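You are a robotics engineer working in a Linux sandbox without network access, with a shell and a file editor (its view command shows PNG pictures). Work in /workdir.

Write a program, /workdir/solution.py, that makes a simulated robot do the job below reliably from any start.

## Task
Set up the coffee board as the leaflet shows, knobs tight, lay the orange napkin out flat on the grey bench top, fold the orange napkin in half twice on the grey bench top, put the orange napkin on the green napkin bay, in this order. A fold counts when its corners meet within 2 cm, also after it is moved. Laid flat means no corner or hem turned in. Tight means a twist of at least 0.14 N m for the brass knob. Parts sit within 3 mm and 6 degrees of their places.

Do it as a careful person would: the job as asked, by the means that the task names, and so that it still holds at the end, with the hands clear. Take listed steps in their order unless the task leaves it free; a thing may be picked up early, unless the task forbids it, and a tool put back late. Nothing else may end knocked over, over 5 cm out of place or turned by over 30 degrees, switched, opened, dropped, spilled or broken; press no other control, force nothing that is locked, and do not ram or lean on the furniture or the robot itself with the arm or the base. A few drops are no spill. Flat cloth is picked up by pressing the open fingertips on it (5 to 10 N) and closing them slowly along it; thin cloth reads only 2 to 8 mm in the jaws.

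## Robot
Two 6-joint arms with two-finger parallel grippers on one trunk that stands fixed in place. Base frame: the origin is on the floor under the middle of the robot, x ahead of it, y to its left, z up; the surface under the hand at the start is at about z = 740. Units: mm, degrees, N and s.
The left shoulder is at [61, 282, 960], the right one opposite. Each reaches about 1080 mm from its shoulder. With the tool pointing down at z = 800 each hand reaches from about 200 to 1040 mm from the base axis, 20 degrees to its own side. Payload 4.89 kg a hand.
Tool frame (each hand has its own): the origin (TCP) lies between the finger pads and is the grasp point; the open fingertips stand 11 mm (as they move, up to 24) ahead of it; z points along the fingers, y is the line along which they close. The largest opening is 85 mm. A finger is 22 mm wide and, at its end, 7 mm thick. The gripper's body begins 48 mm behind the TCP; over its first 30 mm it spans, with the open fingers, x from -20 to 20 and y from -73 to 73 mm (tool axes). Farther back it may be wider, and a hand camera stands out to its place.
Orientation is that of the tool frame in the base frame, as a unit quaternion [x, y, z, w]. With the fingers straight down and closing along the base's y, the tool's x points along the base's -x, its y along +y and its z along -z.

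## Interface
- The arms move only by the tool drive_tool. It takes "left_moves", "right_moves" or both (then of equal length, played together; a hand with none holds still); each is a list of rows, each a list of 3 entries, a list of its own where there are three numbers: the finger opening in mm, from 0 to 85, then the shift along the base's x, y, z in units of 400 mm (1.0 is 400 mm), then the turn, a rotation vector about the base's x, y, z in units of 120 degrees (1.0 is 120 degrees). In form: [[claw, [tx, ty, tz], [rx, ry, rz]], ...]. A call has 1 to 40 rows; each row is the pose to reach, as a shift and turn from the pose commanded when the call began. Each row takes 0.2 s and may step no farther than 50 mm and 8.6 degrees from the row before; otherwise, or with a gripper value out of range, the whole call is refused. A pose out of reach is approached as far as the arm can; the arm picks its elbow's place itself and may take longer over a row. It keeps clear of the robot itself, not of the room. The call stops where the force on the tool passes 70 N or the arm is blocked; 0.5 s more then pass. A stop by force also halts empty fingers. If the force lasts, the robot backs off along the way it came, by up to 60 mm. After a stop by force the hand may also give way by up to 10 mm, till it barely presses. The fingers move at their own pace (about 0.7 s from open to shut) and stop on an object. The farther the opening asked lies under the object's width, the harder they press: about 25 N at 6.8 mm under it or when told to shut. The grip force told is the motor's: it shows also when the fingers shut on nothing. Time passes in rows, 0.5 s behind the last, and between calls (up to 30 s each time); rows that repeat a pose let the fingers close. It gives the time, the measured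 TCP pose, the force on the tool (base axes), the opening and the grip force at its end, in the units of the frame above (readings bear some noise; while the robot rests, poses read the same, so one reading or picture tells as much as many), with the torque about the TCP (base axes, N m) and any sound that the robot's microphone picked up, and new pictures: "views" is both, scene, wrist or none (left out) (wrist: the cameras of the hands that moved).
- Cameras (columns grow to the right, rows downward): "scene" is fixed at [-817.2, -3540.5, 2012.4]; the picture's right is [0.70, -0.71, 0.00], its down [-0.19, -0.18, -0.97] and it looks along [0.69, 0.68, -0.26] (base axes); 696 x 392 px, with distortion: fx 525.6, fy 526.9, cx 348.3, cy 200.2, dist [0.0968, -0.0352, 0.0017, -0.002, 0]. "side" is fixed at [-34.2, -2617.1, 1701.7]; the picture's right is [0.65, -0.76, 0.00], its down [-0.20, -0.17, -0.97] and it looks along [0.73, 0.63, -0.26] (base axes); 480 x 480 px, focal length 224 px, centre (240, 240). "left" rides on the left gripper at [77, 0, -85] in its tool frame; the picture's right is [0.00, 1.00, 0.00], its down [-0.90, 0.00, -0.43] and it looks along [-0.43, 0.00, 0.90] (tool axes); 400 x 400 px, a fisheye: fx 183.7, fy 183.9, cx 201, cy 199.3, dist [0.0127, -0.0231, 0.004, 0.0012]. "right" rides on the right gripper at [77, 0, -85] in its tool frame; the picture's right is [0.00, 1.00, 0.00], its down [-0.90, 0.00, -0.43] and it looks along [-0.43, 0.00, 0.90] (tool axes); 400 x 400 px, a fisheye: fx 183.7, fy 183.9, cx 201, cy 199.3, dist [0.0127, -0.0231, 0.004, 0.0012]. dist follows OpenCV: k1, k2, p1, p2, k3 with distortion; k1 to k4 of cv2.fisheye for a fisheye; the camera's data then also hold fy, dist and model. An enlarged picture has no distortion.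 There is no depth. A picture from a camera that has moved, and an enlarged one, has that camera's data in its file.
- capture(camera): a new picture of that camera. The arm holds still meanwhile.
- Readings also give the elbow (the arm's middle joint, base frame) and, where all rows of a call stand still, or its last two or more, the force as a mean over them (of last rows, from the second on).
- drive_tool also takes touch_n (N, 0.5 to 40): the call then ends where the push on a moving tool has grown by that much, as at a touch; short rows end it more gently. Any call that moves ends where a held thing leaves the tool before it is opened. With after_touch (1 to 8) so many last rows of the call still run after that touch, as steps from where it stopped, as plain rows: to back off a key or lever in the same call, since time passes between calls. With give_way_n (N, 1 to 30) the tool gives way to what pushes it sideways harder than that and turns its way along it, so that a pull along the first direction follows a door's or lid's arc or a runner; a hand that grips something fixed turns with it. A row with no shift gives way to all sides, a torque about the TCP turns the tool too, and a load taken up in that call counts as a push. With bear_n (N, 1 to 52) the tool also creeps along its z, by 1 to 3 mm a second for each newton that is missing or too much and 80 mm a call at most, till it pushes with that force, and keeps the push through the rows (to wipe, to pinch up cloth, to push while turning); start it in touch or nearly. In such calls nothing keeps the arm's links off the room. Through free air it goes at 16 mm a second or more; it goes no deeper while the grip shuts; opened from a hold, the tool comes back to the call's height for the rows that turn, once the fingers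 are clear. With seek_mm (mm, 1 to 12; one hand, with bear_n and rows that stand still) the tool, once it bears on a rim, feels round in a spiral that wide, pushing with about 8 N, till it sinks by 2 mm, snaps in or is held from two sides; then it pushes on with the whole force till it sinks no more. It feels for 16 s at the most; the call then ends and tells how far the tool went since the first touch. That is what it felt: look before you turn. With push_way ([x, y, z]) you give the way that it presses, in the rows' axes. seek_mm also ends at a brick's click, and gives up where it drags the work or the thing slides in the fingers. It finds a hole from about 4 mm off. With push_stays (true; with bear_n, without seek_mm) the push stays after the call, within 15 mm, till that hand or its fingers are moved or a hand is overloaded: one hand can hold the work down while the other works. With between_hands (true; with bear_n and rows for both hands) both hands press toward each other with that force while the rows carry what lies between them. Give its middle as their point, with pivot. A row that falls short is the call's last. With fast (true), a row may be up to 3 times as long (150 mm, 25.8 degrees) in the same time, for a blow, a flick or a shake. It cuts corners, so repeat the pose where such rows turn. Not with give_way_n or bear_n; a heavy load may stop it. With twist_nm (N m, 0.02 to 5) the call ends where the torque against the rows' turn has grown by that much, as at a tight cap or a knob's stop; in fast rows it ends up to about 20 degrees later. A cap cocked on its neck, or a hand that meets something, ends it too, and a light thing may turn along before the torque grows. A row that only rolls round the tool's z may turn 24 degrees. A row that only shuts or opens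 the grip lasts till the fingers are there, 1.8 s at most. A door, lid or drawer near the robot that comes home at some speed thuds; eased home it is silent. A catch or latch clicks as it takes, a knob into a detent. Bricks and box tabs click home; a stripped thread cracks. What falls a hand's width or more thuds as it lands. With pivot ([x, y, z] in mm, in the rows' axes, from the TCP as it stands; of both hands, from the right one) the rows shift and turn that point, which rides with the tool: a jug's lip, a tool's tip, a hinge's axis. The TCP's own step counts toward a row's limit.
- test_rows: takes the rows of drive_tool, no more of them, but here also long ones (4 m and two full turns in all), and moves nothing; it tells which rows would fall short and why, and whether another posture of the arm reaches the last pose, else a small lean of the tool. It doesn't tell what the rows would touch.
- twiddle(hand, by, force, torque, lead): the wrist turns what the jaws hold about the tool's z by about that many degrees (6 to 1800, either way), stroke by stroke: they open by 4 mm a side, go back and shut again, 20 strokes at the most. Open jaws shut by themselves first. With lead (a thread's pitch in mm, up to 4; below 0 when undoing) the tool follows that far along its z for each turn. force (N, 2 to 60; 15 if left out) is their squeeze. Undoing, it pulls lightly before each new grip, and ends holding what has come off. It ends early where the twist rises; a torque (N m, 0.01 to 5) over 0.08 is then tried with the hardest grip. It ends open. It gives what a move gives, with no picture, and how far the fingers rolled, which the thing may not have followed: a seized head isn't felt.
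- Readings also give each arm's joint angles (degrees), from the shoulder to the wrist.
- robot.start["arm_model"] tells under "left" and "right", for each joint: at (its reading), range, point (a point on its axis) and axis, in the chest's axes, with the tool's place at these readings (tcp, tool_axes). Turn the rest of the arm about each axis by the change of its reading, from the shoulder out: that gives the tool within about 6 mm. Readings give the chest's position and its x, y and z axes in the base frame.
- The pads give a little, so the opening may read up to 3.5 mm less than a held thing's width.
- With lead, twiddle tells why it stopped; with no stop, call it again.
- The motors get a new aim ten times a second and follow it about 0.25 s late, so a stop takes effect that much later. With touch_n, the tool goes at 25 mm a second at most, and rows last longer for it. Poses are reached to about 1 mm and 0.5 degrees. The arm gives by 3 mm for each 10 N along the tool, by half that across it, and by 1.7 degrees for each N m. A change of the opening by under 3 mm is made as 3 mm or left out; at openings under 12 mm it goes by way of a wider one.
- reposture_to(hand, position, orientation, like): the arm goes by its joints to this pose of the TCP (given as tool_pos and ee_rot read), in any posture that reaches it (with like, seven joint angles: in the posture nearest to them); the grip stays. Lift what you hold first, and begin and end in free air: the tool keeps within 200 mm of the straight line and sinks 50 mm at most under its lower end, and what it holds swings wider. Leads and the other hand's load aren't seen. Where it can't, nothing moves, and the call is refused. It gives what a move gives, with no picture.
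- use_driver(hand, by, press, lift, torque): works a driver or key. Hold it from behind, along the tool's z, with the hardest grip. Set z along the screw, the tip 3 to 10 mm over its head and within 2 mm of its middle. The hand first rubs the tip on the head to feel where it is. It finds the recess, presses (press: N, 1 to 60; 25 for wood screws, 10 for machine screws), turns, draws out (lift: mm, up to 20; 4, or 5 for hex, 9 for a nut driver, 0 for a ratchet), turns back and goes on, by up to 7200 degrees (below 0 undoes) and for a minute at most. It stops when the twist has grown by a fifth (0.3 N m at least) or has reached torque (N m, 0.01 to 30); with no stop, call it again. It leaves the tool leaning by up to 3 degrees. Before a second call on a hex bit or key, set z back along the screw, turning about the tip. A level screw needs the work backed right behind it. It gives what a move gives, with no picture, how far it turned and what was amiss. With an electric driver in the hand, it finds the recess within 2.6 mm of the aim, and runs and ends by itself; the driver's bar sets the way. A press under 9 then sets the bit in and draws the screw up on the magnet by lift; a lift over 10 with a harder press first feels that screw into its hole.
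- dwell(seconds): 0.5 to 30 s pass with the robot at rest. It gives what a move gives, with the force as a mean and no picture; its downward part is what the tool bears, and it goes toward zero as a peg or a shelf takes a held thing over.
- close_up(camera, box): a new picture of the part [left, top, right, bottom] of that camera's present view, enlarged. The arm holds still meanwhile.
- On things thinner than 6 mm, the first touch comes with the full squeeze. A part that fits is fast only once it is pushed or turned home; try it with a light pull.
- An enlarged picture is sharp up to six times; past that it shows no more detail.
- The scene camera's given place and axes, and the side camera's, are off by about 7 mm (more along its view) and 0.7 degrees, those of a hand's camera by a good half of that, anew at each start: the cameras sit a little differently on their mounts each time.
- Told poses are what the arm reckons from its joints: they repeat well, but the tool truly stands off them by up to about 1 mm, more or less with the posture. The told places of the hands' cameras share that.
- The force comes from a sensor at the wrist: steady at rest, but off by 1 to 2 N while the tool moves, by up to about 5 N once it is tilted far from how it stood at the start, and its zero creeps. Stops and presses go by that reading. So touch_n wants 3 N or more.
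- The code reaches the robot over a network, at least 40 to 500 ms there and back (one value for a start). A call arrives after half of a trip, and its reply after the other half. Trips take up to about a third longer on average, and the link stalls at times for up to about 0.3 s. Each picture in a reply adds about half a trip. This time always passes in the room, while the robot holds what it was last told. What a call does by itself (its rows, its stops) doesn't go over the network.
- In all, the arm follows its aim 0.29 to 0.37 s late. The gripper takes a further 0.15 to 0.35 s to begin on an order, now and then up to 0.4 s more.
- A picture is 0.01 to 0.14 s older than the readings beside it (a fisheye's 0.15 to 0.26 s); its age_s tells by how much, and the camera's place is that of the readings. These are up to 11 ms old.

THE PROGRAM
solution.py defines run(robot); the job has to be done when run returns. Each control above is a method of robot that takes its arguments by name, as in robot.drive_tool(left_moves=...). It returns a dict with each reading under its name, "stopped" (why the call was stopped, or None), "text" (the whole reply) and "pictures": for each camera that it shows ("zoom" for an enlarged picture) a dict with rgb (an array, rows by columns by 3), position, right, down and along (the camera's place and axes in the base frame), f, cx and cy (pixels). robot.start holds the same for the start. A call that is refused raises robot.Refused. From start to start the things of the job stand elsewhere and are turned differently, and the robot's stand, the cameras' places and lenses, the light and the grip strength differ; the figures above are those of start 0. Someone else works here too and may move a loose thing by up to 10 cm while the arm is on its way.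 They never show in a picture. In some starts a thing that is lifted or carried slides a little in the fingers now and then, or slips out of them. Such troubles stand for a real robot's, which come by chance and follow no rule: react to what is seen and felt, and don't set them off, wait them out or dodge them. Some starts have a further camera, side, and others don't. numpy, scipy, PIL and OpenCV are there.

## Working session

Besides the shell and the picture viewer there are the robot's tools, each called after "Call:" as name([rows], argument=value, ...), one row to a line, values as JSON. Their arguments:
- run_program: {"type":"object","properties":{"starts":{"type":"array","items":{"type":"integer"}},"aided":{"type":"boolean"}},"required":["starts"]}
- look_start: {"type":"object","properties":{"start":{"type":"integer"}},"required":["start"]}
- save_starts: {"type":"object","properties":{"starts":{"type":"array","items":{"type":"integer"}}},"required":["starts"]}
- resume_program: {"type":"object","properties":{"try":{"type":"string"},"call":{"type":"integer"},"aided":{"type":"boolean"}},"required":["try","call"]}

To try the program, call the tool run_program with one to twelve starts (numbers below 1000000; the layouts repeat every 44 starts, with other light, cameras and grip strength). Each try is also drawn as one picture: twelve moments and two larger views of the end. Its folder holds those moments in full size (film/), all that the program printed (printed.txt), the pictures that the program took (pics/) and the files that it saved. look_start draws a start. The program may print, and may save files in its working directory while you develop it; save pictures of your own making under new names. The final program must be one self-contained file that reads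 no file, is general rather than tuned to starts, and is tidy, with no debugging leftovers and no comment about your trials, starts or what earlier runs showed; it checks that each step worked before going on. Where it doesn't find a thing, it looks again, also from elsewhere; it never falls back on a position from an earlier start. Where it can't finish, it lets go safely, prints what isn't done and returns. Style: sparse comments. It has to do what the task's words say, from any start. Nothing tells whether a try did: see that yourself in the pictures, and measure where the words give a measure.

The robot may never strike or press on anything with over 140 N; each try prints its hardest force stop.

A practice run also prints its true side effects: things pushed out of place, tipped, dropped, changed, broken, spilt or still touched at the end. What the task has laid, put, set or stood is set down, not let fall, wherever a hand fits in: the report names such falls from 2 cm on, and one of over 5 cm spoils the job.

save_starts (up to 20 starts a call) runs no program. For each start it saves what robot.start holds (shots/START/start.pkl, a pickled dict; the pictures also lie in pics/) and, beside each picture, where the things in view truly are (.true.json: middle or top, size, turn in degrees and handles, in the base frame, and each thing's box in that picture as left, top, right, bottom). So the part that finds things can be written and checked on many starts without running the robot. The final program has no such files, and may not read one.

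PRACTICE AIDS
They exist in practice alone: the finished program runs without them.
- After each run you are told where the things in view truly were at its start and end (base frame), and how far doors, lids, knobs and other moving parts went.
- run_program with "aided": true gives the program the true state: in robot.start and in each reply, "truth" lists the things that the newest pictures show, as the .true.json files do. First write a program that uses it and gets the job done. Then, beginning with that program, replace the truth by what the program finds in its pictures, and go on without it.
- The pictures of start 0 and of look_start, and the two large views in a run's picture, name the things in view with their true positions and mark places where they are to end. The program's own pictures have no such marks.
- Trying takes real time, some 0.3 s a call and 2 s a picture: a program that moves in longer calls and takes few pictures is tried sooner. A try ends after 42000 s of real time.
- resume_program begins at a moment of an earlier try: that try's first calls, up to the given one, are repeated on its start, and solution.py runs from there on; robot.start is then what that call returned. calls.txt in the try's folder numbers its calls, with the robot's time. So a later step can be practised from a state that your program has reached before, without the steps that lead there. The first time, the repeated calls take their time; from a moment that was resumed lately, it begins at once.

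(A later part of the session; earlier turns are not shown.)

```bash
cd /workdir && cat src/h_cloth.py src/j_job.py
```

```text
# ---------------------------------------------------------------- seeing cloth

SIDE = 272.0
QUARTERS = np.array([(-1, 1, 0), (1, 1, 0), (1, -1, 0), (-1, -1, 0)], float)  # near left, far left, far right, near right


def largest(mask):
    labels, count = ndimage.label(ndimage.binary_opening(mask))
    return ndimage.binary_fill_holes(labels == np.bincount(labels[labels > 0]).argmax()) if count else labels > 0


class Sheet:
    """The napkin as some pictures show it, laid out on the level that it lies on."""

    def __init__(self, scene, views, centre, reach=330, board=None):
        self.views, self.grid = views, Grid.around(centre, reach, 1.5)
        self.level = BENCH + (12 if board else 2)
        points = self.grid.points(self.level)
        ground = np.abs(board.place.local(points) - BAY)[..., :2].max(-1) < 88 if board else points[..., 0] > scene.front + 5
        seen = [scene.open_to(view, points, [board]) & ground for view in views]
        self.masks = [largest(known & (likeness(view.tones(points), "orange") > 0.9)) for view, known in zip(views, seen)]
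        self.mask = largest(np.any(self.masks, 0) & np.all([mask | ~known for mask, known in zip(self.masks, seen)], 0))
        self.share = self.mask.sum() * (self.grid.pitch / SIDE) ** 2
        if self.share < 0.04:
            raise Trouble("the napkin is not where it was")
        fringe = ndimage.binary_dilation(self.mask, iterations=2)
        self.overhangs, self.cut = (fringe & ~ground).sum() > 10, (fringe & ground & ~np.any(seen, 0)).sum() > 10
        self.depths = ndimage.distance_transform_edt(self.mask) * self.grid.pitch
        self.middle = at(points[self.mask].mean(0), BENCH)
        cells = max(cv2.findContours(self.mask.astype(np.uint8), cv2.RETR_EXTERNAL, cv2.CHAIN_APPROX_NONE)[0], key=len)[:, 0]
        line = self.grid.place(ndimage.gaussian_filter1d(cells[:, ::-1].astype(float), 1.0, 0, mode="wrap"), BENCH)
        run = np.cumsum(norm(line - np.roll(line, 1, 0)))
        line = np.column_stack([np.interp(np.arange(0, run[-1], 2.0), run, c, period=run[-1]) for c in line.T])
        self.outline = line if np.cross(line, np.roll(line, -1, 0))[:, 2].sum() > 0 else line[::-1]
        centre, size, angle = cv2.minAreaRect(line[:, :2].astype(np.float32))
        self.place = Place(at(centre, BENCH), wrap(angle, 90))
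        self.size = np.array(size[::-1] if round((angle - self.place.yaw) / 90) % 2 else size)

    def depth(self, points):
        """How far points lie inside the outline."""
        return self.grid.read(self.depths, np.reshape(points, (-1, 3)))

    def angles(self, span):
        """The outline's inner angle at each of its points, between its neighbours this far away."""
        ahead, behind = (np.roll(self.outline, by, 0) - self.outline for by in (-span // 2, span // 2))
        return (heading(behind.T) - heading(ahead.T)) % 360

    def tips(self):
        """Where on the outline it comes to a point, and at what angle."""
        angles = (self.angles(16) + self.angles(40)) / 2
        index = np.flatnonzero((angles < 150) & (angles <= ndimage.minimum_filter1d(angles, 25, mode="wrap")))
        return index, angles[index]

    def corner(self, guess, outward):
        """The farthest point of the cloth in that direction near the guess; two pictures give its height."""
        found = []
        for view, mask in zip(self.views, self.masks):
            points = self.grid.place(np.argwhere(mask), self.level)
            points = points[norm((points - guess)[:, :2]) < 50]
            if len(points):
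                far = points @ outward
                point = points[far > far.max() - 1.5].mean(0) + 0.7 * outward
                if view.shows(ring(point, 7, 8)).all():
                    found.append((point, (view.eye - point) / (view.eye[2] - self.level)))
        if not found:
            raise Trouble("a corner of the napkin is hidden")
        (a, up_a), (b, up_b) = found[0], found[-1]
        rise = np.clip((a - b) @ (up_b - up_a) / ((up_b - up_a) @ (up_b - up_a) + 1e-3), -1, 25)
        return (a + b + rise * (up_a + up_b)) / 2

    def corners(self):
        outwards = unit(self.place.rot.apply(QUARTERS))
        return np.array([self.corner(self.outline[(self.outline @ outward).argmax()], outward) for outward in outwards])

    def chamfers(self):
        """How far each corner falls short of the point where its two hems would meet."""
        shorts = []
        for outward in unit(self.place.rot.apply(QUARTERS)):
            line = np.roll(self.outline, -(self.outline @ outward).argmax(), 0)
            hems = line[9:24], line[-24:-9]
            normals = [np.cross(hem[-1] - hem[0], UP)[:2] for hem in hems]
            meeting = np.linalg.lstsq(normals, [normal @ hem.mean(0)[:2] for normal, hem in zip(normals, hems)], rcond=0.05)[0]
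            shorts.append((meeting - line[0, :2]) @ outward[:2])
        return np.array(shorts)

    def squareness(self):
        """The shortest side, and the bluntest corner's angle."""
        index = (self.outline @ self.place.rot.apply(QUARTERS).T).argmax(0)
        corners = self.outline[index]
        return norm(corners - np.roll(corners, 1, 0)).min(), self.angles(30)[index].max()


# ---------------------------------------------------------------- moving the hands on cloth

def fingertips(point, height=0.0, opening=0.0):
    """The TCP that puts the upright fingertips this high over a point of the bench."""
    return at(point, BENCH + height + tip(opening))


def bulk(hand, pos, turn, opening=0.0):
    """The hand, wrist and forearm as balls (x, y, z, radius)."""
    rot, half = frame(*turn), opening / 2
    balls = np.array([(0, 0, 10, 14 + half), (0, 0, -35, 36 + half), (0, 39 + half / 4, -62, 27), (0, -39 - half / 4, -62, 27),
                      (-35, 0, -100, 28), (45, 0, -100, 28), (80, 0, -100, 26), (0, 0, -150, 48), (0, 0, -hand.length, 64)], float)
    balls[:, :3] = rot.apply(balls[:, :3]) + pos
    joint = hand.posture(pos, rot)[3]
    back = unit(hand.base + 450 * UP - joint)
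    arm = [(*point, 62) for point in ((joint + balls[-1, :3]) / 2, joint, joint + 110 * back, joint + 220 * back)]
    return np.r_[balls, arm]


def hands_apart(poses, opening):
    """The gap between the two arms in these poses."""
    a, b = (bulk(hand, pos, turn, opening) for hand, (pos, turn) in poses.items())
    return (norm(a[:, None, :3] - b[:, :3]) - a[:, None, 3] - b[:, 3]).min()


def arm_room(scene, hand, pos, turn):
    """The gap between the wrist or forearm and the nearest thing."""
    balls = bulk(hand, pos, turn)[7:]
    return min((np.hypot(*np.maximum(thing.gaps(balls[:, :3]), 0)) - balls[:, 3:]).min() for thing in scene.things)


def move(stops, **options):
    """Takes one hand or both through their stops, and makes sure that they got there."""
    hand = next(iter(stops))
    reply = hand.bot.together(*map(stops.get, hand.bot.hands), **options) if len(stops) == 2 else hand.go(*stops[hand], **options)
    guarded(reply)
    for hand, own in stops.items():
        goals = [stop[0] for stop in own if stop[0] is not None]
        if goals and norm(hand.pos - goals[-1]) > 12:
            log('SHORT', hand.name, hand.pos, goals[-1], hand.turn, hand.bot.now[hand.name + '_joint angles'], reply['text'][-300:])  #dev
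            raise Trouble(f"the {hand.name} hand did not get to its place")


def bring(scene, poses, opening):
    """Brings one hand or both to poses (position, turn); a hand with none makes way."""
    for hand in poses if len(poses) == 1 else ():
        if abs(hand.other.pos[1] - poses[hand][0][1]) < 400 or abs(hand.other.pos[1] - hand.pos[1]) < 250:
            park(scene, hand.other)
    move({hand: way_to(scene, hand, pos, turn, opening) for hand, (pos, turn) in poses.items()})


def look(scene, reach=240):
    """Finds the napkin on the bench, with one camera on either side above it."""
    spots = [(scene.front + 170, scene.one(BOARD).place.pos[1] + y) for y in (-400, -650, -150, 100)]
    for _ in range(8):
        centre = at(scene.napkin, BENCH)
        above = at(np.maximum(centre + [20, 0, 0], [scene.front + 100, -np.inf, 0]), 1040)
        bring(scene, {hand: (within_reach(hand, above + [0, 150 * hand.side, 0], (0, 0)), (0, 0)) for hand in scene.bot.hands}, 85)
        try:
            sheet = Sheet(scene, [close_up(hand, ring(centre, reach)) for hand in scene.bot.hands], centre, reach + 90)
            scene.napkin = sheet.middle
            if not sheet.cut or reach > 300:
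                return sheet
        except Trouble:
            if reach > 300:
                scene.napkin, spots = spots[0], spots[1:] + spots[:1]
        reach = min(reach + 110, 320)
    raise Lost("the napkin is not to be found on the bench")


def touch_down(scene, pins, opening, height=50):
    """Stands the fingertips just over the cloth; pins gives each hand its point and yaw."""
    bring(scene, {hand: (fingertips(point, height), (yaw, 0)) for hand, (point, yaw) in pins.items()}, opening)
    move({hand: [(fingertips(point, 3, opening),), (None,)] for hand, (point, _) in pins.items()}, step=20)


def bear(paths, force):
    """Presses down along paths of (opening, level shift, turn)."""
    for hand, rows in paths.items():
        hand.claw, hand.turn[0] = float(rows[-1][0]), hand.turn[0] + rows[-1][2]
    moves = {hand.name + "_moves": [[float(claw), list(at(shift, 0) / 400), [0, 0, turn / 120]] for claw, shift, turn in rows]
             for hand, rows in paths.items()}
    guarded(hand.bot.call("drive_tool", **moves, bear_n=force))


def lift_off(hands, height=60):
    move({hand: [(hand.pos + 14 * UP,), (hand.pos + height * UP,)] for hand in hands}, step=15)


def ramp(count):
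    """Shares of a move in so many steps, with a rest before and after."""
    count = int(np.clip(np.ceil(count), 1, 35))
    return np.r_[0, 0, 0, np.arange(1, count + 1) / count, 1, 1]


def slide(scene, sheet, centre, goal, turn=0.0, hand=None):
    """Presses on the napkin and takes it along: its point centre goes to the goal, and it turns about it."""
    centre, goal = at(centre, BENCH), at(goal, BENCH)
    count = int(norm(goal - centre) / 330) + 1
    best = (-np.inf,)
    spots = sheet.grid.points(BENCH)[::5, ::5][sheet.mask[::5, ::5]]
    ends = goal + spin(turn).apply(spots - centre)
    lead = (spots - sheet.middle) @ (goal - centre) / (norm(goal - centre) + 3 * abs(turn) + 1e-6)
    for yaw in np.arange(-75, 91, 15.0):
        firm = np.min([sheet.depth(spots + by * way(yaw + 90)) for by in (-44, 44)], 0)
        merit = 4 * np.minimum(firm, 24) + 0.3 * lead - 0.2 * norm(spots - sheet.middle) - abs(yaw + turn / 2) / 30
        merit -= 5 * np.maximum(scene.front + 22 + 44 * abs(way(yaw + turn)[1]) - ends[:, 0], 0)
        best = max(best, (merit.max(), yaw, merit.argmax()))
    _, yaw, k = best
    ways = [(spots[k], yaw), (ends[k], yaw + turn)]
    hand = hand or max(scene.bot.hands, key=lambda hand: min(hand.posture(fingertips(p), frame(y))[0] for p, y in ways))
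    touch_down(scene, {hand: ways[0]}, 80, 75)
    for part in range(count):
        shares = (part + ramp(max(norm(ends[k] - spots[k]) / 10, abs(turn) / 6) / count)) / count
        path = [centre + (goal - centre) * s + spin(turn * s).apply(spots[k] - centre) for s in shares]
        bear({hand: [(80, point - path[0], turn * (s - shares[0])) for point, s in zip(path, shares)]}, 4)
    lift_off([hand])
    scene.napkin, scene.hems = goal + spin(turn).apply(sheet.middle - centre), scene.hems + turn


def pull(scene, paths, turns):
    """Both hands press on the napkin and take two of its points along their paths, turning as they go."""
    hands = scene.bot.hands
    touch_down(scene, {hand: (path[0], -turns[-1] / 2) for hand, path in zip(hands, paths)}, 16)
    bear({hand: [(16, point - path[0], turn) for point, turn in zip(path, turns)] for hand, path in zip(hands, paths)}, 5)
    log('  pull', turns[-1], [hand.force for hand in hands])  #dev
    lift_off(hands)


def wipe_hem(scene, sheet):
    """Slides the near hem over the bench's edge and back, which unrolls whatever is tucked under it."""
    hand, centre = scene.bot.right, sheet.place.pos
    for lead, goal in ((-25, scene.front + sheet.size[0] / 2 - 65), (sheet.size[0] / 2 - 55, workplace(scene)[0])):
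        shift = np.array([goal - centre[0], 0, 0])
        touch_down(scene, {hand: (centre + [lead, 0, 0], 0)}, 80)
        bear({hand: [(80, s * shift, 0) for s in ramp(norm(shift) / 11)]}, 4)
        lift_off([hand])
        scene.napkin = centre = centre + shift


def has_cloth(hand):
    return hand.claw == 0 and 0.7 < hand.width < 14


def check_cloth(hands):
    if not all(map(has_cloth, hands)):
        raise Trouble("the napkin slipped out of the fingers")


def pinch(scene, nips, opening, level=0.0):
    """Gathers the cloth under the fingertips; where there is room the inner finger stays, so as not to pull against the other hand."""
    inward = {hand: way(yaw - 90 * hand.side) for hand, (_, yaw) in nips.items()}
    creep = 0.5
    if len(nips) == 2:
        while creep > 0 and hands_apart({hand: (fingertips(point + creep * opening * inward[hand]), (yaw, 0))
                                         for hand, (point, yaw) in nips.items()}, 0) < 0:
            creep -= 0.0625
        touch_down(scene, nips, opening)
    else:
        creep = 0.0
        move({hand: [(fingertips(point, level + 40), None, opening), (None,), (None,), (fingertips(point, level + 3, opening),), (None,)]
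              for hand, (point, _) in nips.items()}, step=20)
    claws = [opening] * 5 + list(range(opening - 4, 2, -4)) + [0] * 4
    bear({hand: [(claw, inward[hand] * (opening - claw) * creep, 0) for claw in claws] for hand in nips}, 7)
    move({hand: [(hand.pos + 14 * UP,), (None,)] for hand in nips}, step=7)
    log('  pinch', opening, creep, [(hand.name, hand.width, hand.force[1]) for hand in nips])  #dev


def tauten(bot, most):
    """Draws the hands apart until the cloth between them is tight; tells how far they went in all."""
    across, before = unit(at(bot.left.pos - bot.right.pos, 0)), norm(bot.left.pos - bot.right.pos)
    steps = np.linspace(0, most / 2, int(np.clip(most / 4, 2, 40)) + 1)[1:]
    bot.call("drive_tool", **{hand.name + "_moves": [[0, list(across * hand.side * step / 400), [0, 0, 0]] for step in steps]
                              for hand in bot.hands}, touch_n=3)
    log('  taut', before, norm(bot.left.pos - bot.right.pos), [(hand.width, hand.force[1]) for hand in bot.hands])  #dev
    return norm(bot.left.pos - bot.right.pos) - before


def carry(bot, stops, step=35.0):
    """Moves the cloth between the upright hands through stops (x, y, fingertip height), turning it to face ahead."""
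    across, middle = at(bot.left.pos - bot.right.pos, 0), (bot.left.pos + bot.right.pos) / 2
    now, paths = np.r_[middle - fingertips((0, 0)), heading(across) - 90], {hand: [] for hand in bot.hands}
    first = now[3]
    for stop in stops:
        goal = np.r_[stop, 0]
        for state in np.linspace(now, goal, int(abs(now[3]) / 12) + 2)[1:]:
            for hand in bot.hands:
                point = at(state, 0) + hand.side * norm(across) / 2 * way(state[3] + 90)
                paths[hand].append((fingertips(point, state[2]), (hand.turn[0] + state[3] - first, 0)))
        now = goal
    move({hand: path + [(None,)] for hand, path in paths.items()}, step=step)


def draw_back(hands):
    """Draws the open fingers out lengthwise, and takes the hands up and upright."""
    backs = {hand: hand.pos - hand.rot.apply(50 * UP) for hand in hands}
    move({hand: [(back,)] for hand, back in backs.items()}, step=12)
    move({hand: [(at(back, max(back[2], 900)),), (at(back, max(back[2], 960)), (0, 0, 0))] for hand, back in backs.items()})


# ---------------------------------------------------------------- gripping cloth by its faces

def sidelong(hand, point, height, flip=0.0, opening=0.0):
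    """The stop that puts the lower pad's tip there, the hand lying along the bench's edge; flip 1 turns it over."""
    turn = (-hand.side * (76 + 28 * flip), 54, -hand.side * (90 + 165 * flip))
    below = frame(*turn[:2]).apply([opening / 2, 0, tip(opening)])
    return at(point, BENCH + height) - below, turn, opening


def scoop(scene, corners, depth):
    """Takes corners that hang over the bench's front edge between the pads; tells where the pads' tips are."""
    tips = {hand: np.array([scene.front - 13, corner[1] - hand.side * depth, BENCH]) for hand, corner in corners.items()}
    clear = {hand: point + [0, hand.side * (depth + 25), 0] for hand, point in tips.items()}
    halfway = {hand: (at(point + [20, 45 * hand.side, 0], 900), (-41 * hand.side, 25, -45 * hand.side)) for hand, point in clear.items()}
    bring(scene, halfway, 78)
    move({hand: [sidelong(hand, point, 50, 0, 78), (None,)] for hand, point in clear.items()}, step=40)
    move({hand: [sidelong(hand, clear[hand], -44, 0, 78), sidelong(hand, point, -44, 0, 78), (None,)]
          for hand, point in tips.items()}, step=15)
    move({hand: [sidelong(hand, point, 0, 0, 78), (None,)] +
          [sidelong(hand, point, 2, 0, opening) for opening in (64, 50, 37, 24, 12, 0, 0, 0, 0)]
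          for hand, point in tips.items()}, step=8)
    log('  scoop', [(hand.width, hand.force) for hand in tips])  #dev
    if not all(map(has_cloth, tips)):
        move({hand: [sidelong(hand, point, 0, 0, 78)] * 4 + [sidelong(hand, point, -30, 0, 78)] for hand, point in tips.items()}, step=15)
        raise Trouble("a corner of the napkin missed the pads")
    return tips
# ---------------------------------------------------------------- the whole job

def move_holder(scene, rests):
    """Stands the empty post holder on the handiest of these places; tells where it was taken from."""
    holder, origin, tilts = scene.one(HOLDER), None, (0, 15, 30)
    for _ in range(6):
        options = [(*pairing(HOLDER, grips(scene, hand, holder, holder.place, tilts), grips(scene, hand, holder, rest, tilts)), hand, rest)
                   for hand in scene.bot.hands for rest in rests]
        _, *turns, hand, rest = min(options, key=lambda option: option[0], default=(0, None, None))
        if not turns:
            break
        try:
            park(scene, hand.other)
            if take(scene, hand, holder, turns[0]):
                origin = origin or holder.place
                set_down(scene, hand, holder, rest, turns[1][0])
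                holder.place = pinpoint(hand, HOLDER, holder.place, 8, True) or holder.place
                log('holder at', holder.place.pos, holder.place.yaw, 'for', rest.pos, rest.yaw, 'from', origin.pos, origin.yaw)  #dev
                if norm(holder.place.pos - rest.pos) < 15:
                    return origin
        except Trouble as trouble:
            log(' trouble', trouble)  #dev
            make_safe(scene, hand, holder)
    raise Lost("the post holder could not be moved")


def clear_bench(scene):
    """Sets the post holder aside if it stands where the napkin is to lie; tells where it stood."""
    holder, line = scene.one(HOLDER), scene.front + 350
    look_over(scene, scene.bot.right, holder.place.pos - [60, 0, 0])
    scene.note_cloth(picture(scene.bot.right))
    place = pinpoint(scene.bot.right, HOLDER, holder.place, 12, True)
    if place is None:
        refind(scene, holder)
    else:
        holder.place = place
    depth = np.ptp(holder.place.world(HOLDER.shell)[:, 0]) / 2
    if holder.place.pos[0] - depth > line:
        return None
    spots = [at((line + depth + 10, holder.place.pos[1] - by), BENCH) for by in range(0, 250, 50)]
    return move_holder(scene, [Place(spot, holder.place.yaw) for spot in spots if scene.room_for(holder, spot, holder.place.yaw) > 15])


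def let_go(scene):
    """Lowers whatever a hand still holds until it bears, opens the hand and takes it up."""
    for hand in scene.bot.hands:
        if hand.claw <= hand.width - 0.7 and hand.pos[2] < 1150:
            hand.go((at(hand.pos, BENCH + 30),), step=5, touch_n=5)
        hand.grip(min(hand.width + 16, 85))
        hand.go((at(hand.pos, max(hand.pos[2], 1000)),), (None, (0, 0), 85), step=20)


def run(robot):
    scene, home = Scene(Bot(robot)), None
    undone = ["setting up the coffee board", "laying the napkin flat, folding it and putting it on its bay"]
    try:
        survey(scene)
        set_up_board(scene)
        board_done(scene)  #dev
        undone.pop(0)
        home = clear_bench(scene)
        fold_and_stow(scene)
        log('NAPKIN DONE', scene.bot.now['time'])  #dev
        undone.pop(0)
    except (Trouble, Lost) as reason:
        log('TROUBLE', repr(reason))  #dev
        print(f"Not done: {'; '.join(undone)} ({reason}).")
        let_go(scene)
    try:
        if home is not None:
            scene.cloth = np.zeros((0, 3))
            move_holder(scene, [home])
        for hand in scene.bot.hands:
            park(scene, hand)
    except (Trouble, Lost) as reason:
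        log('TROUBLE', repr(reason))  #dev
        print(f"Not done: tidying up ({reason}).")
        let_go(scene)
```

```bash
cd /workdir && cat dev/ns.py dev/naph.py dev/full.py dev/devhead.py dev/mk.sh dev/nl.sh; python3 dev/ns.py runs/058_start{2,13,18,19}
```

```text
import sys,re,glob
# short napkin story per start
for d in sys.argv[1:]:
    t=open(d+'/log.txt').read(); k=t.find('BOARD DONE')
    if k<0: print(d[5:],'no board'); continue
    out=[]
    for l in t[k:].split('\n'):
        m=re.match(r's(\d+) t(\d+) c\d+ (\w+)( \d)? sh (\S+).*sq \[(\d+),(\d+)\]( \| open (\S+))?',l)
        if m:
            if m[3]=='look': out.append(f'{m[1]}:{(m[9] or m[5])[1:]}'+(f'/{m[6]}/{m[7]}' if float(m[5])>.85 else ''))
            elif m[3]=='bay': out.append('BAY '+' '.join(re.findall(r'SPREAD \d+ xy \d+',l)))
            elif m[3]=='folds': out.append(f'[F{m[4].strip()} s{m[1]} t{m[2]} '+' '.join(re.findall(r'=\d+|SPREAD \d+',l))+']')
        elif l.startswith('  pull'): out.append('p')
        elif l.startswith('  taut'): out.append('R')
        elif l.startswith(('BOARD','FLAT','NAPKIN','TROUBLE','CRASH','holder',' trouble')): out.append('{'+re.sub(r' +',' ',l.replace(' trouble ','').replace('the ',''))[:60]+'}')
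    o=[]
    for x in out:
        if len(o)>1 and x==o[-2] and x[0]=='{': continue
        o.append(x)
    print(d[5:],' '.join(o)[:1500])
# ---- napkin dev helpers
_S=[0]
def _nap(scene):
    t=true(scene.bot,'orange napkin')
    return (np.array(t[0]['own_corners'],float),t[0]) if t else (None,None)
def _fmt(A): return str(np.round(A).astype(int).tolist()).replace(' ','')
def sketch(scene,sheet,tag,marks=()):
    C,t=_nap(scene); v=sheet.views[-1]; r=max(110,sheet.size.max()/2+50) if tag!='far' else 200; g=Grid.around(sheet.place.pos,r,r/150)
    im=v.sample(v.project(g.points(sheet.level)))[:301,:301][::-1,::-1,::-1].astype(np.uint8).copy()
    px=lambda p:tuple(int(x) for x in 300-g.cells(p)[::-1])
    for p in sheet.outline[::3]: cv2.circle(im,px(p),0,(0,255,255),-1)
    for k,a in zip(*sheet.tips()): cv2.putText(im,str(int(a)),px(sheet.outline[k]),0,.4,(0,0,0))
    for p in marks: cv2.circle(im,px(p),5,(0,255,0),2)
    txt=f'{tag} sh {sheet.share:.2f} size {_fmt(sheet.size)} yaw {sheet.place.yaw:.0f} at {_fmt(sheet.place.pos[:2])} sq {_fmt(sheet.squareness())}'
    if C is not None:
        for i,p in enumerate(C):
            q=px(v.lift(v.project(p),sheet.level)); cv2.circle(im,q,2,(255,0,0),-1); cv2.putText(im,f'{i}:{int(p[2]-740)}',(q[0]-8,q[1]+13),0,.4,(255,0,0))
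        txt+=f" | open {t['lies_open']} "+_state(C,t)
    _S[0]+=1
    if tag not in('round','far'): log(f's{_S[0]} t{int(scene.bot.now["time"])} c{_N[0]}',txt)
    cv2.putText(im,f"{_S[0]} {tag} {t['lies_open'] if t else round(sheet.share,2)}",(2,16),0,.55,(0,0,0),2); cv2.imwrite(f's{_S[0]:02d}_{tag.split()[0]}.png',im)
    if tag not in('round','lined'):
        for w in sheet.views: keep('sheet_'+tag.split()[0],w,C)
def _state(C,t):
    d=norm(C[:,None]-C)
    if d.max()<70: return f'SPREAD {d.max():.0f} xy {norm((C[:,None]-C)[...,:2]).max():.0f} '+_fmt(C-at(C.mean(0),740))+f" top {t['top_z']-740:.0f}"
    s=norm(C-np.roll(C,-1,0))
    for k in (0,1):
        if max(s[k],s[k+2])<70: return 'PAIRS '+' '.join(_fmt((lambda a,b:a-b if a[2]>b[2] else b-a)(C[i],C[(i+1)%4]))+f'={s[i]:.0f}' for i in sorted((k,k+2),key=lambda i:-C[i,1]))+f" top {t['top_z']-740:.0f}"
    return f'sides {_fmt(s)} diag {d[0,2]:.0f} {d[1,3]:.0f} z {_fmt(C[:,2]-740)}'
def held(scene,tag):
    C,t=_nap(scene)
    if C is None: return
    hs=[h for h in scene.bot.hands if h.claw==0 and h.width>.7]
    rel=[_fmt(frame(*h.turn[:2]).inv().apply(C[norm(C-h.pos).argmin()]-h.pos)-tip(0)*UP)+f'#{norm(C-h.pos).argmin()}' for h in hs]
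    log('  ',tag,f'c{_N[0]}',*rel,[h.width for h in hs],_state(C,t))
def judge(scene,tag,corners):
    C,t=_nap(scene)
    if C is not None: log('  ',tag,'x',_fmt(corners[:,0]-scene.front-4),'true-est',*[_fmt(C[norm(C-c)<max(25,norm(C-c).min()+.1)]-c) for c in corners])
class Capped(Exception): pass
_CAP=[1e9]; _trace0=trace
def trace(bot,name,args,reply):
    _trace0(bot,name,args,reply)
    if bot.now['time']>_CAP[0]: log('CAPPED'); raise Capped()
def board_done(sc):
    b=sc.bot; log('BOARD DONE',b.now['time'],f'c{_N[0]}'); _CAP[0]=b.now['time']+_NAPCAP
    log('STATE',repr(dict(things=[(t.kind.name,t.place.pos.round(2).tolist(),round(float(t.place.yaw),2)) for t in sc.things],fronts=[float(sc.front)],hands=[(h.mount.round(3).tolist(),h.white.tolist()) for h in b.hands])))
_NAPCAP=1100
import traceback
_run=run
def run(robot):
    _CAP[0]=1700
    try: _run(robot)
    except Exception as e: log('CRASH',traceback.format_exc()[-900:] if not isinstance(e,Capped) else 'capped')
# ---- dev only
import time as _time, pickle as _pickle
_T0=[None]
def log(*a):
    with open('log.txt','a') as f:
        with np.printoptions(precision=2,suppress=True,linewidth=200): print(*[round(x,2) if isinstance(x,float) else x for x in a],file=f)
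_N=[0]
def trace(bot,name,args,reply):
    _N[0]+=1
    if _T0[0] is None: _T0[0]=_time.time()
    hs=[h for h in bot.hands if h.name+'_moves' in args or args.get('hand')==h.name or args.get('camera')==h.name]
    o={k:v for k,v in args.items() if not k.endswith('_moves')}
    extra=[l for l in reply['text'].split('\n') if not l.startswith(('time','left_','right_','chest','left joints','right joints'))]
    with open('trace.txt','a') as f:
        print(_N[0],f"t={bot.now['time']} rt={_time.time()-_T0[0]:.0f}",name,o,*[f"{h.name} {h.pos.tolist()} w={h.width} F={h.force.tolist()}" for h in hs if name!='close_up'],'STOP:'+str(reply['stopped']) if reply.get('stopped') else '',extra if name!='close_up' else '',file=f)
def true(bot,name):
    t=bot.now.get('truth'); 
    if t is None: return []
    t=t['things'] if isinstance(t,dict) else t
    return [x for x in t if x['name']==name]
# ---- end dev
_K=[0]
def keep(tag,v,extra=None):
    _K[0]+=1
    with open(f'v{_K[0]:03d}_{tag}.pkl','wb') as f:
        _pickle.dump(dict(tag=tag,hand=v.hand.name,data=dict(v.data),tool=(v.tool[0],v.tool[1].as_quat(),v.tool[2]),extra=extra,mount=v.hand.mount,white=v.hand.white,call=_N[0]),f)
_NM={'coffee board':'board','coffee dripper':'dripper','mesh filter':'filter','enamel mug':'mug','sugar pot':'sugar pot','milk pot':'milk pot','small water glass':'glass','sugar pot lid':'lid','stand bridge':'bridge','stand post':'post','brass knob':'knob','post holder':'post holder','leaflet':'leaflet'}
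def versus(bot,name,place):
    t=bot.now.get('truth')
    if t is None: return ''
    t=t['things'] if isinstance(t,dict) else t
    c=[x for x in t if _NM.get(x['name'])==name and 'centre' in x]
    if not c: return 'no truth'
    x=min(c,key=lambda x:norm(np.array(x['centre'])-place.pos)); p=at(x['centre'],x['foot_top_z'][0])
    if name=='mug': p=p-10.5*way(x['yaw']-90)
    return f"[err {np.round(place.pos-p,1).tolist()} yaw {wrap(place.yaw-x['yaw'],90 if name=='post' else 180):.1f} truetilt {x['tilt']}]"
#!/bin/bash
# usage: mk.sh experiment.py  -> solution.py = src + dev helpers + experiment
cd /workdir; cat src/*.py dev/devhead.py "$@" > solution.py; python3 -c "import ast;ast.parse(open('/workdir/solution.py').read())"; date
#!/bin/bash
# napkin log + montage of a run folder (default last)
d=${1:-$(ls -d /workdir/runs/* | tail -1)}; date; sed -n '/^BOARD DONE/,$p' $d/log.txt | grep -v -E '^STATE|^   check|^ board' > /tmp/l.txt; [ -s /tmp/l.txt ] || cp $d/log.txt /tmp/l.txt
sed 's/array(//g;s/np.float64//g' /tmp/l.txt | cut -c1-${4:-230}; python3 /workdir/dev/mg.py $d/s[0-9]*.png -c ${2:-6} -s ${3:-260}; tail -1 $d/calls.txt
058_start2 {BOARD DONE 1068.1 c363} 1:.35 {napkin slipped out of fingers} 3:.25 5:.27 7:.27 9:.27 R 11:.46 R 13:.94/253/108 p 14:.98/260/108 p 15:.99/265/106 {FLAT 1302.6} [F0 s16 t1306 ] [F1 s19 t1398 =2 =4] {left hand did not get to its place} [F1 s22 t1524 =40 =16] 23:.31 R 25:.34 R 27:.45 R 29:.39 R 31:.89/207/123 p 32:.85 R 34:.9/206/134 p 35:.82 R 37:.91/215/164 R 39:.93/210/138 p 40:.85 41:.91/212/137 p 42:.89/216/133 43:.91/238/129 p 44:.93/253/100 45:.96/258/102 {FLAT 2004.7} [F0 s46 t2008 ] [F1 s49 t2099 =11 =3] {CRASH capped}
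058_start13 {BOARD DONE 966.8 c390} {holder at [ 816.66 -329.42 740. ] 102.78 for [ 816.59 -330.2} 1:.3 R {napkin slipped out of fingers} 3:.23 5:.24 7:.25 9:.25 11:.25 13:.25 15:.28 17:.29 19:.29 21:.3 R 23:.4 R 25:.4 R 27:.8 R 29:.79 R 31:.8 R 33:.81 p 34:.8 35:.82 36:.82 p 37:.8 38:.84 p 39:.81 40:.86/215/127 p 41:.82 42:.87/219/128 p 43:.81 44:.86/219/118 p 45:.82 R 47:.95/245/131 p 48:.91/248/125 49:.95/253/124 p 50:.96/249/126 51:.98/250/127 p 52:.94/254/116 53:.96/255/115 p 54:.97/255/119 55:.98/256/121 {FLAT 1926.3} [F0 s56 t1928 ] [F1 s59 t2004 =10 =15] {a move was stopped: stopped in row 11 (left hand): arm was b} {CRASH capped}
058_start18 {BOARD DONE 885.2 c344} 1:.28 R 3:.71 R 5:.96/244/122 p 6:.95/253/122 7:.98/260/106 {FLAT 1001.5} [F0 s8 t1003 ] [F1 s11 t1079 =10 =13] {a move was stopped: stopped in row 12 (left hand): arm was b} [F1 s13 t1164 =11 =11] {a move was stopped: stopped in row 10 (left hand): arm was b} [F1 s14 t1227 =11 =11] {a move was stopped: stopped in row 12 (left hand): arm was b} [F1 s15 t1291 =11 =10] [F1 s16 t1356 =11 =11] {a move was stopped: stopped in row 11 (left hand): arm was b} [F1 s17 t1419 =11 =11] {a move was stopped: stopped in row 12 (left hand): arm was b} [F1 s18 t1483 =11 =11] {a move was stopped: stopped in row 11 (left hand): arm was b} [F1 s19 t1546 =11 =10] [F1 s20 t1610 =11 =11] {a move was stopped: stopped in row 12 (left hand): arm was b} [F1 s21 t1674 =11 =11] {a move was stopped: stopped in row 11 (left hand): arm was b} [F1 s22 t1737 =11 =11] [F1 s23 t1802 =10 =10] {a move was stopped: stopped in row 11 (left hand): arm was b} [F1 s24 t1865 =10 =10] {a move was stopped: stopped in row 12 (left hand): arm was b} [F1 s25 t1929 =11 =11] {a move was stopped: stopped in row 11 (left hand): arm was b} {CRASH capped}
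058_start19 {BOARD DONE 966.4 c348} 1:.27 R 3:.41 R 5:.54 R 7:.72 R 9:.76 R 11:.77 R 13:.77 R 15:.78 R 17:.89/229/167 R 19:.97/259/133 p 20:.97/257/138 21:.97/258/111 p 22:.98/265/111 {FLAT 1340.0} [F0 s23 t1343 ] {a move was stopped: stopped in row 10 (left hand): arm was b} [F0 s25 t1440 ] [F0 s26 t1511 ] {a move was stopped: stopped in row 10 (left hand): arm was b} [F0 s27 t1583 ] [F0 s28 t1655 ] {a move was stopped: stopped in row 10 (left hand): arm was b} [F0 s29 t1728 ] [F0 s30 t1799 ] {a move was stopped: stopped in row 10 (left hand): arm was b} [F0 s31 t1872 ] [F0 s32 t1943 ] {a move was stopped: stopped in row 10 (left hand): arm was b} [F0 s33 t2015 ] {CRASH capped}
```

```bash
cd /workdir && for s in 18 19 2 13; do echo == $s; grep -n -E "trouble|SHORT" runs/058_start$s/log.txt | sed 's/array//g' | cut -c1-520 | head -3; n=$(grep -n "STOP:stopped in row.*blocked" runs/058_start$s/trace.txt | head -1 | cut -d: -f1); [ -n "$n" ] && sed -n "$((n-3)),$((n+1))p" runs/058_start$s/trace.txt | cut -c1-420; done; cat src/a_core.py
```

```text
== 18
219: trouble a move was stopped: stopped in row 12 (left hand): the arm was blocked (forearm on something outside); the commanded pose is now the measured one
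222: trouble a move was stopped: stopped in row 10 (left hand): the arm was blocked (forearm on something outside); the commanded pose is now the measured one
225: trouble a move was stopped: stopped in row 12 (left hand): the arm was blocked; the commanded pose is now the measured one
439 t=1114.2 rt=1964 drive_tool {} left [464.0, -257.3, 811.6] w=80.2 F=[-1.0, 0.5, -0.6]  []
440 t=1118.1 rt=1967 drive_tool {} left [428.2, -121.8, 900.5] w=77.1 F=[-0.1, -1.0, 0.5] right [428.3, -394.3, 899.7] w=77.9 F=[0.1, -0.1, 0.7]  []
441 t=1121.3 rt=1969 drive_tool {} left [410.7, -177.6, 829.0] w=77.1 F=[0.7, -0.6, 0.5] right [410.6, -337.6, 830.1] w=77.9 F=[0.6, -1.6, -0.3]  []
442 t=1124.2 rt=1972 drive_tool {} left [410.7, -210.5, 736.7] w=77.1 F=[0.6, -0.9, 0.0] right [410.7, -304.8, 735.8] w=77.9 F=[0.5, -1.3, -0.3] STOP:stopped in row 12 (left hand): the arm was blocked (forearm on something outside); the commanded pose is now the measured one ['the left forearm leant on something, up to 41 N', 'stops so far: 1', 'stopped in row 12 (left hand): the arm was blocked (forearm on something
443 t=1125.8 rt=1973 drive_tool {} left [411.0, -210.5, 737.0] w=77.1 F=[0.7, -0.5, 0.5]  ['the left forearm leant on something, up to 28 N', 'stops so far: 1']
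== 19
257: trouble a move was stopped: stopped in row 10 (left hand): the arm was blocked; the commanded pose is now the measured one
260: trouble a move was stopped: stopped in row 10 (left hand): the arm was blocked (forearm on something outside); the commanded pose is now the measured one
263: trouble a move was stopped: stopped in row 10 (left hand): the arm was blocked; the commanded pose is now the measured one
505 t=1384.7 rt=2737 drive_tool {} right [446.0, -350.5, 811.7] w=80.5 F=[0.0, 0.0, -0.9]  ['head pan, tilt: [4.4, 47.0]']
506 t=1390.0 rt=2741 drive_tool {} left [427.9, -145.0, 900.3] w=78.4 F=[-0.4, -0.9, 1.1] right [428.1, -552.8, 900.8] w=77.3 F=[-0.8, 0.0, -2.5]  ['head pan, tilt: [4.4, 47.0]']
507 t=1393.3 rt=2743 drive_tool {} left [411.1, -200.6, 829.5] w=78.4 F=[-1.6, -1.7, 1.5] right [411.2, -496.2, 829.0] w=77.3 F=[-2.2, -0.8, -1.5]  ['head pan, tilt: [4.4, 47.0]']
508 t=1396.8 rt=2746 drive_tool {} left [406.0, -209.5, 747.7] w=78.4 F=[-1.9, -2.0, 1.7] right [410.5, -487.5, 736.4] w=77.3 F=[-2.1, 0.1, -0.8] STOP:stopped in row 10 (left hand): the arm was blocked; the commanded pose is now the measured one ['the left forearm leant on something, up to 47 N', 'head pan, tilt: [4.4, 47.0]', 'hardest press of base, trunk or arm so far: 35 N', 'stops so far: 1', 'stopped in row 10 (
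509 t=1398.5 rt=2747 drive_tool {} left [406.0, -209.4, 747.8] w=78.4 F=[-1.7, -2.1, 1.9]  ['head pan, tilt: [4.4, 47.0]', 'hardest press of base, trunk or arm so far: 35 N', 'stops so far: 1']
== 2
194: trouble the napkin slipped out of the fingers
238:SHORT left [ 635.1 -226.3  793. ] [ 647.17 -224.56  771.54] [-464.   54. -255.] [27.6, 85.0, 0.0, 6.1, 58.7, 44.4, 113.9] eft joints allow a turn about the tool's z of: [280.0, -60.0]
244: trouble the left hand did not get to its place
== 13
210: trouble the napkin slipped out of the fingers
339: trouble a move was stopped: stopped in row 11 (left hand): the arm was blocked; the commanded pose is now the measured one
831 t=2038.7 rt=3690 drive_tool {} left [456.5, -269.1, 811.5] w=80.5 F=[-1.1, 0.7, 0.5]  ['head pan, tilt: [5.0, 48.0]']
832 t=2042.5 rt=3693 drive_tool {} left [427.9, -132.9, 900.8] w=77.3 F=[-0.3, 0.7, -0.3] right [428.5, -406.2, 899.5] w=78.0 F=[-0.6, 1.1, -0.4]  ['head pan, tilt: [5.0, 48.0]']
833 t=2045.7 rt=3695 drive_tool {} left [411.1, -188.9, 829.3] w=77.3 F=[-0.7, 1.0, -1.0] right [410.2, -350.1, 830.3] w=78.0 F=[-2.1, 1.5, 0.0]  ['head pan, tilt: [5.0, 48.0]']
834 t=2049.2 rt=3698 drive_tool {} left [405.7, -205.3, 746.3] w=77.3 F=[-0.4, 0.6, -1.2] right [410.5, -333.9, 735.5] w=78.0 F=[-2.4, 2.1, -0.7] STOP:stopped in row 11 (left hand): the arm was blocked; the commanded pose is now the measured one ['the left forearm leant on something, up to 36 N', 'head pan, tilt: [5.0, 48.0]', 'stops so far: 1', 'stopped in row 11 (left hand): the arm was blocked; the commanded pose 
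835 t=2050.8 rt=3699 drive_tool {} left [405.6, -205.3, 746.4] w=77.3 F=[-0.2, 0.8, -1.1]  ['head pan, tilt: [5.0, 48.0]', 'stops so far: 1']
"""Sets up the coffee board, then flattens, folds and stows the napkin, by wrist cameras and touch."""
import itertools
import re

import cv2
import numpy as np
from scipy import ndimage, optimize
from scipy.spatial.transform import Rotation as Rot

UP = np.array([0.0, 0.0, 1.0])
DOWN = Rot.from_quat([0, 1, 0, 0])
LENS = np.array([77.0, 0.0, -85.0])
BENCH = 740.0


class Trouble(Exception):
    """A step did not work, but may if it is tried again."""


class Lost(Exception):
    """The job cannot be finished."""


# ---------------------------------------------------------------- geometry

def norm(v):
    return np.linalg.norm(v, axis=-1)


def unit(v):
    v = np.asarray(v, float)
    return v / (norm(v)[..., None] + 1e-12)


def wrap(angle, period=360.0):
    return (angle + period / 2) % period - period / 2


def heading(v):
    return np.degrees(np.arctan2(v[1], v[0]))


def way(angle):
    a = np.radians(angle)
    return np.stack([np.cos(a), np.sin(a), np.zeros_like(a)], -1)


def at(p, z):
    return np.array([p[0], p[1], z], float)


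def spin(angle):
    return Rot.from_euler("z", angle, degrees=True)


def frame(yaw, tilt=0.0, roll=0.0):
    """Tool orientation: the camera faces yaw, and the fingers lean that way by tilt."""
    return spin(yaw) * Rot.from_euler("y", -tilt, degrees=True) * DOWN * spin(roll)


# ---------------------------------------------------------------- arms

def tip(opening):
    """How far the fingertips stand ahead of the TCP."""
    return np.sqrt(57.15 ** 2 - (opening / 2 - 5) ** 2) - 32.2


class Hand:
    def __init__(self, bot, name):
        self.bot, self.name = bot, name
        self.side = 1 if name == "left" else -1
        model = bot.now["arm_model"][name]
        point, axis = np.array(model["point"]), np.array(model["axis"])
        self.base = point[0] + np.array(bot.now["chest position"])
        flat = point - np.outer(point @ axis[1], axis[1])
        self.span = norm(flat[3] - flat[1]) + norm(flat[4] - flat[3])
        self.offset = abs((point[6] - point[0]) @ axis[1])
        self.link = abs((point[6] - point[5]) @ axis[5])
        self.length = abs((np.array(model["tcp"]) - point[5]) @ axis[6])
        self.turn = np.array([heading(self.rot.apply([-1, 0, 0])), 0.0, 0.0])
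        self.claw = 85.0
        self.mount, self.white = np.zeros(6), None

    @property
    def pos(self):
        return np.array(self.bot.now[self.name + "_tool_pos"], float)

    @property
    def rot(self):
        return Rot.from_quat(self.bot.now[self.name + "_ee_rot"])

    @property
    def width(self):
        return self.bot.now[self.name + "_gripper_width"]

    @property
    def force(self):
        return np.array(self.bot.now[self.name + "_contact_force"], float)

    @property
    def other(self):
        return self.bot.right if self.side > 0 else self.bot.left

    def posture(self, pos, rot):
        """Reach to spare (mm), last joint's angle, wrist's side bend and the first wrist joint's place."""
        x, _, z = rot.as_matrix().T
        wrist = pos - self.length * z - self.base
        swing = heading(wrist) + self.side * np.degrees(np.arcsin(min(1.0, self.offset / norm(wrist[:2]))))
        ahead, across = way(swing), way(swing + 90)
        link = unit(np.cross(z, across))
        joint = wrist - self.link * link
        stretch = np.hypot(joint @ ahead, joint[2])
        roll = np.degrees(np.arctan2(np.cross(-link, x) @ z, -link @ x))
        bend = np.degrees(np.arcsin(z @ across))
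        return min(self.span - stretch, stretch - 230), roll, bend, self.base + joint - (joint @ across) * across

    def reaches(self, pos, turn, spare=6.0):
        slack, roll, bend, _ = self.posture(np.asarray(pos, float), frame(*turn))
        return slack > spare and abs(roll) < 170 and abs(bend) < 62

    def unwound(self, start, turn0, pos, turn):
        """The yaw to turn to, counted the way round that the last joint allows."""
        best = None
        for extra in (0, 360, -360):
            goal = np.array([turn0[0] + wrap(turn[0] - turn0[0]) + extra, turn[1], turn[2]])
            rolls = [self.posture(start + (pos - start) * s, frame(*(turn0 + (goal - turn0) * s)))[1]
                     for s in np.linspace(0, 1, 9)]
            worst = np.abs(np.degrees(np.unwrap(np.radians(rolls)))).max()
            if best is None or worst < best[0] - 1:
                best = (worst, goal)
        return best[1]

    def plan(self, stops, step=48.0, rows=None):
        """Rows through the stops; a stop is (position, turn or None, opening or None)."""
        pos, turn, out = self.pos, self.turn.copy(), []
        lag = (self.rot * frame(*turn).inv()).as_rotvec()
        for k, stop in enumerate(stops):
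            goal, aim, claw = (list(stop) + [None, None])[:3]
            goal = pos if goal is None else np.asarray(goal, float)
            aim = turn if aim is None else self.unwound(pos, turn, goal, (list(aim) + [0.0, 0.0])[:3])
            self.claw = self.claw if claw is None else float(np.clip(claw, 0, 85))
            change = np.abs(aim - turn)
            upright = max(abs(aim[1]), abs(turn[1])) < 1e-6 and norm(goal - pos) < 1e-6 and not lag.any()
            angle = np.hypot(change[0] + change[2], change[1]) + np.degrees(norm(lag))
            n = int(max(1, np.ceil(norm(goal - pos) / step), np.ceil(angle / (22 if upright else 8.3))))
            n = rows[k] if rows else n
            for s in np.arange(1, n + 1) / n:
                out.append((self.claw, pos + (goal - pos) * s,
                            Rot.from_rotvec(lag * (1 - s)) * frame(*(turn + (aim - turn) * s))))
            pos, turn, lag = goal, aim, np.zeros(3)
        self.turn = turn
        return out

    def go(self, *stops, step=48.0, **options):
        return self.bot.drive({self: self.plan(stops, step)}, **options)

    def shift(self, by, rows=1, claw=None, **options):
        """A straight move counted from the commanded pose, for use in contact."""
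        self.claw = self.claw if claw is None else float(np.clip(claw, 0, 85))
        moves = [[self.claw, list(np.asarray(by, float) * k / rows / 400), [0, 0, 0]] for k in range(1, rows + 1)]
        return self.bot.call("drive_tool", **{self.name + "_moves": moves}, **options)

    def grip(self, claw):
        self.shift([0, 0, 0], 2, claw)
        return self.width


class Bot:
    def __init__(self, robot):
        self.robot, self.now = robot, dict(robot.start)
        self.left, self.right = Hand(self, "left"), Hand(self, "right")
        self.hands = (self.left, self.right)

    def call(self, name, **arguments):
        try:
            reply = getattr(self.robot, name)(**arguments)
        except self.robot.Refused as refusal:
            raise Trouble(f"the robot refused {name}: {refusal}") from refusal
        self.now.update(reply)
        trace(self, name, arguments, reply)  #dev
        return reply

    def drive(self, plans, **options):
        """Plays planned rows of one or both hands, in as few calls as the limits allow."""
        base = {hand: (hand.pos, hand.rot) for hand in plans}
        total, first = max(len(rows) for rows in plans.values()), 0
        while True:
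            moves, last = {hand: [] for hand in plans}, first
            while last < total and last - first < 40:
                rows = {hand: rows[min(last, len(rows) - 1)] for hand, rows in plans.items()}
                turns = {hand: (row[2] * base[hand][1].inv()).as_rotvec(degrees=True) for hand, row in rows.items()}
                if max(norm(t) for t in turns.values()) > 168:
                    break
                for hand, row in rows.items():
                    moves[hand].append([row[0], list((row[1] - base[hand][0]) / 400), list(turns[hand] / 120)])
                last += 1
            reply = self.call("drive_tool", **{hand.name + "_moves": rows for hand, rows in moves.items()}, **options)
            if last >= total or reply["stopped"]:
                return reply
            base = {hand: rows[min(last, len(rows)) - 1][1:] for hand, rows in plans.items()}
            first = last

    def together(self, left, right, step=48.0, **options):
        """Both hands pass their stops at the same moments."""
        counts = []
        for k in range(1, len(left) + 1):
            lengths = []
            for hand, stops in zip(self.hands, (left, right)):
                kept = hand.turn, hand.claw
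                before = len(hand.plan(stops[:k - 1], step))
                hand.turn, hand.claw = kept
                lengths.append(len(hand.plan(stops[:k], step)) - before)
                hand.turn, hand.claw = kept
            counts.append(max(lengths))
        return self.drive({self.left: self.left.plan(left, rows=counts),
                           self.right: self.right.plan(right, rows=counts)}, **options)
```

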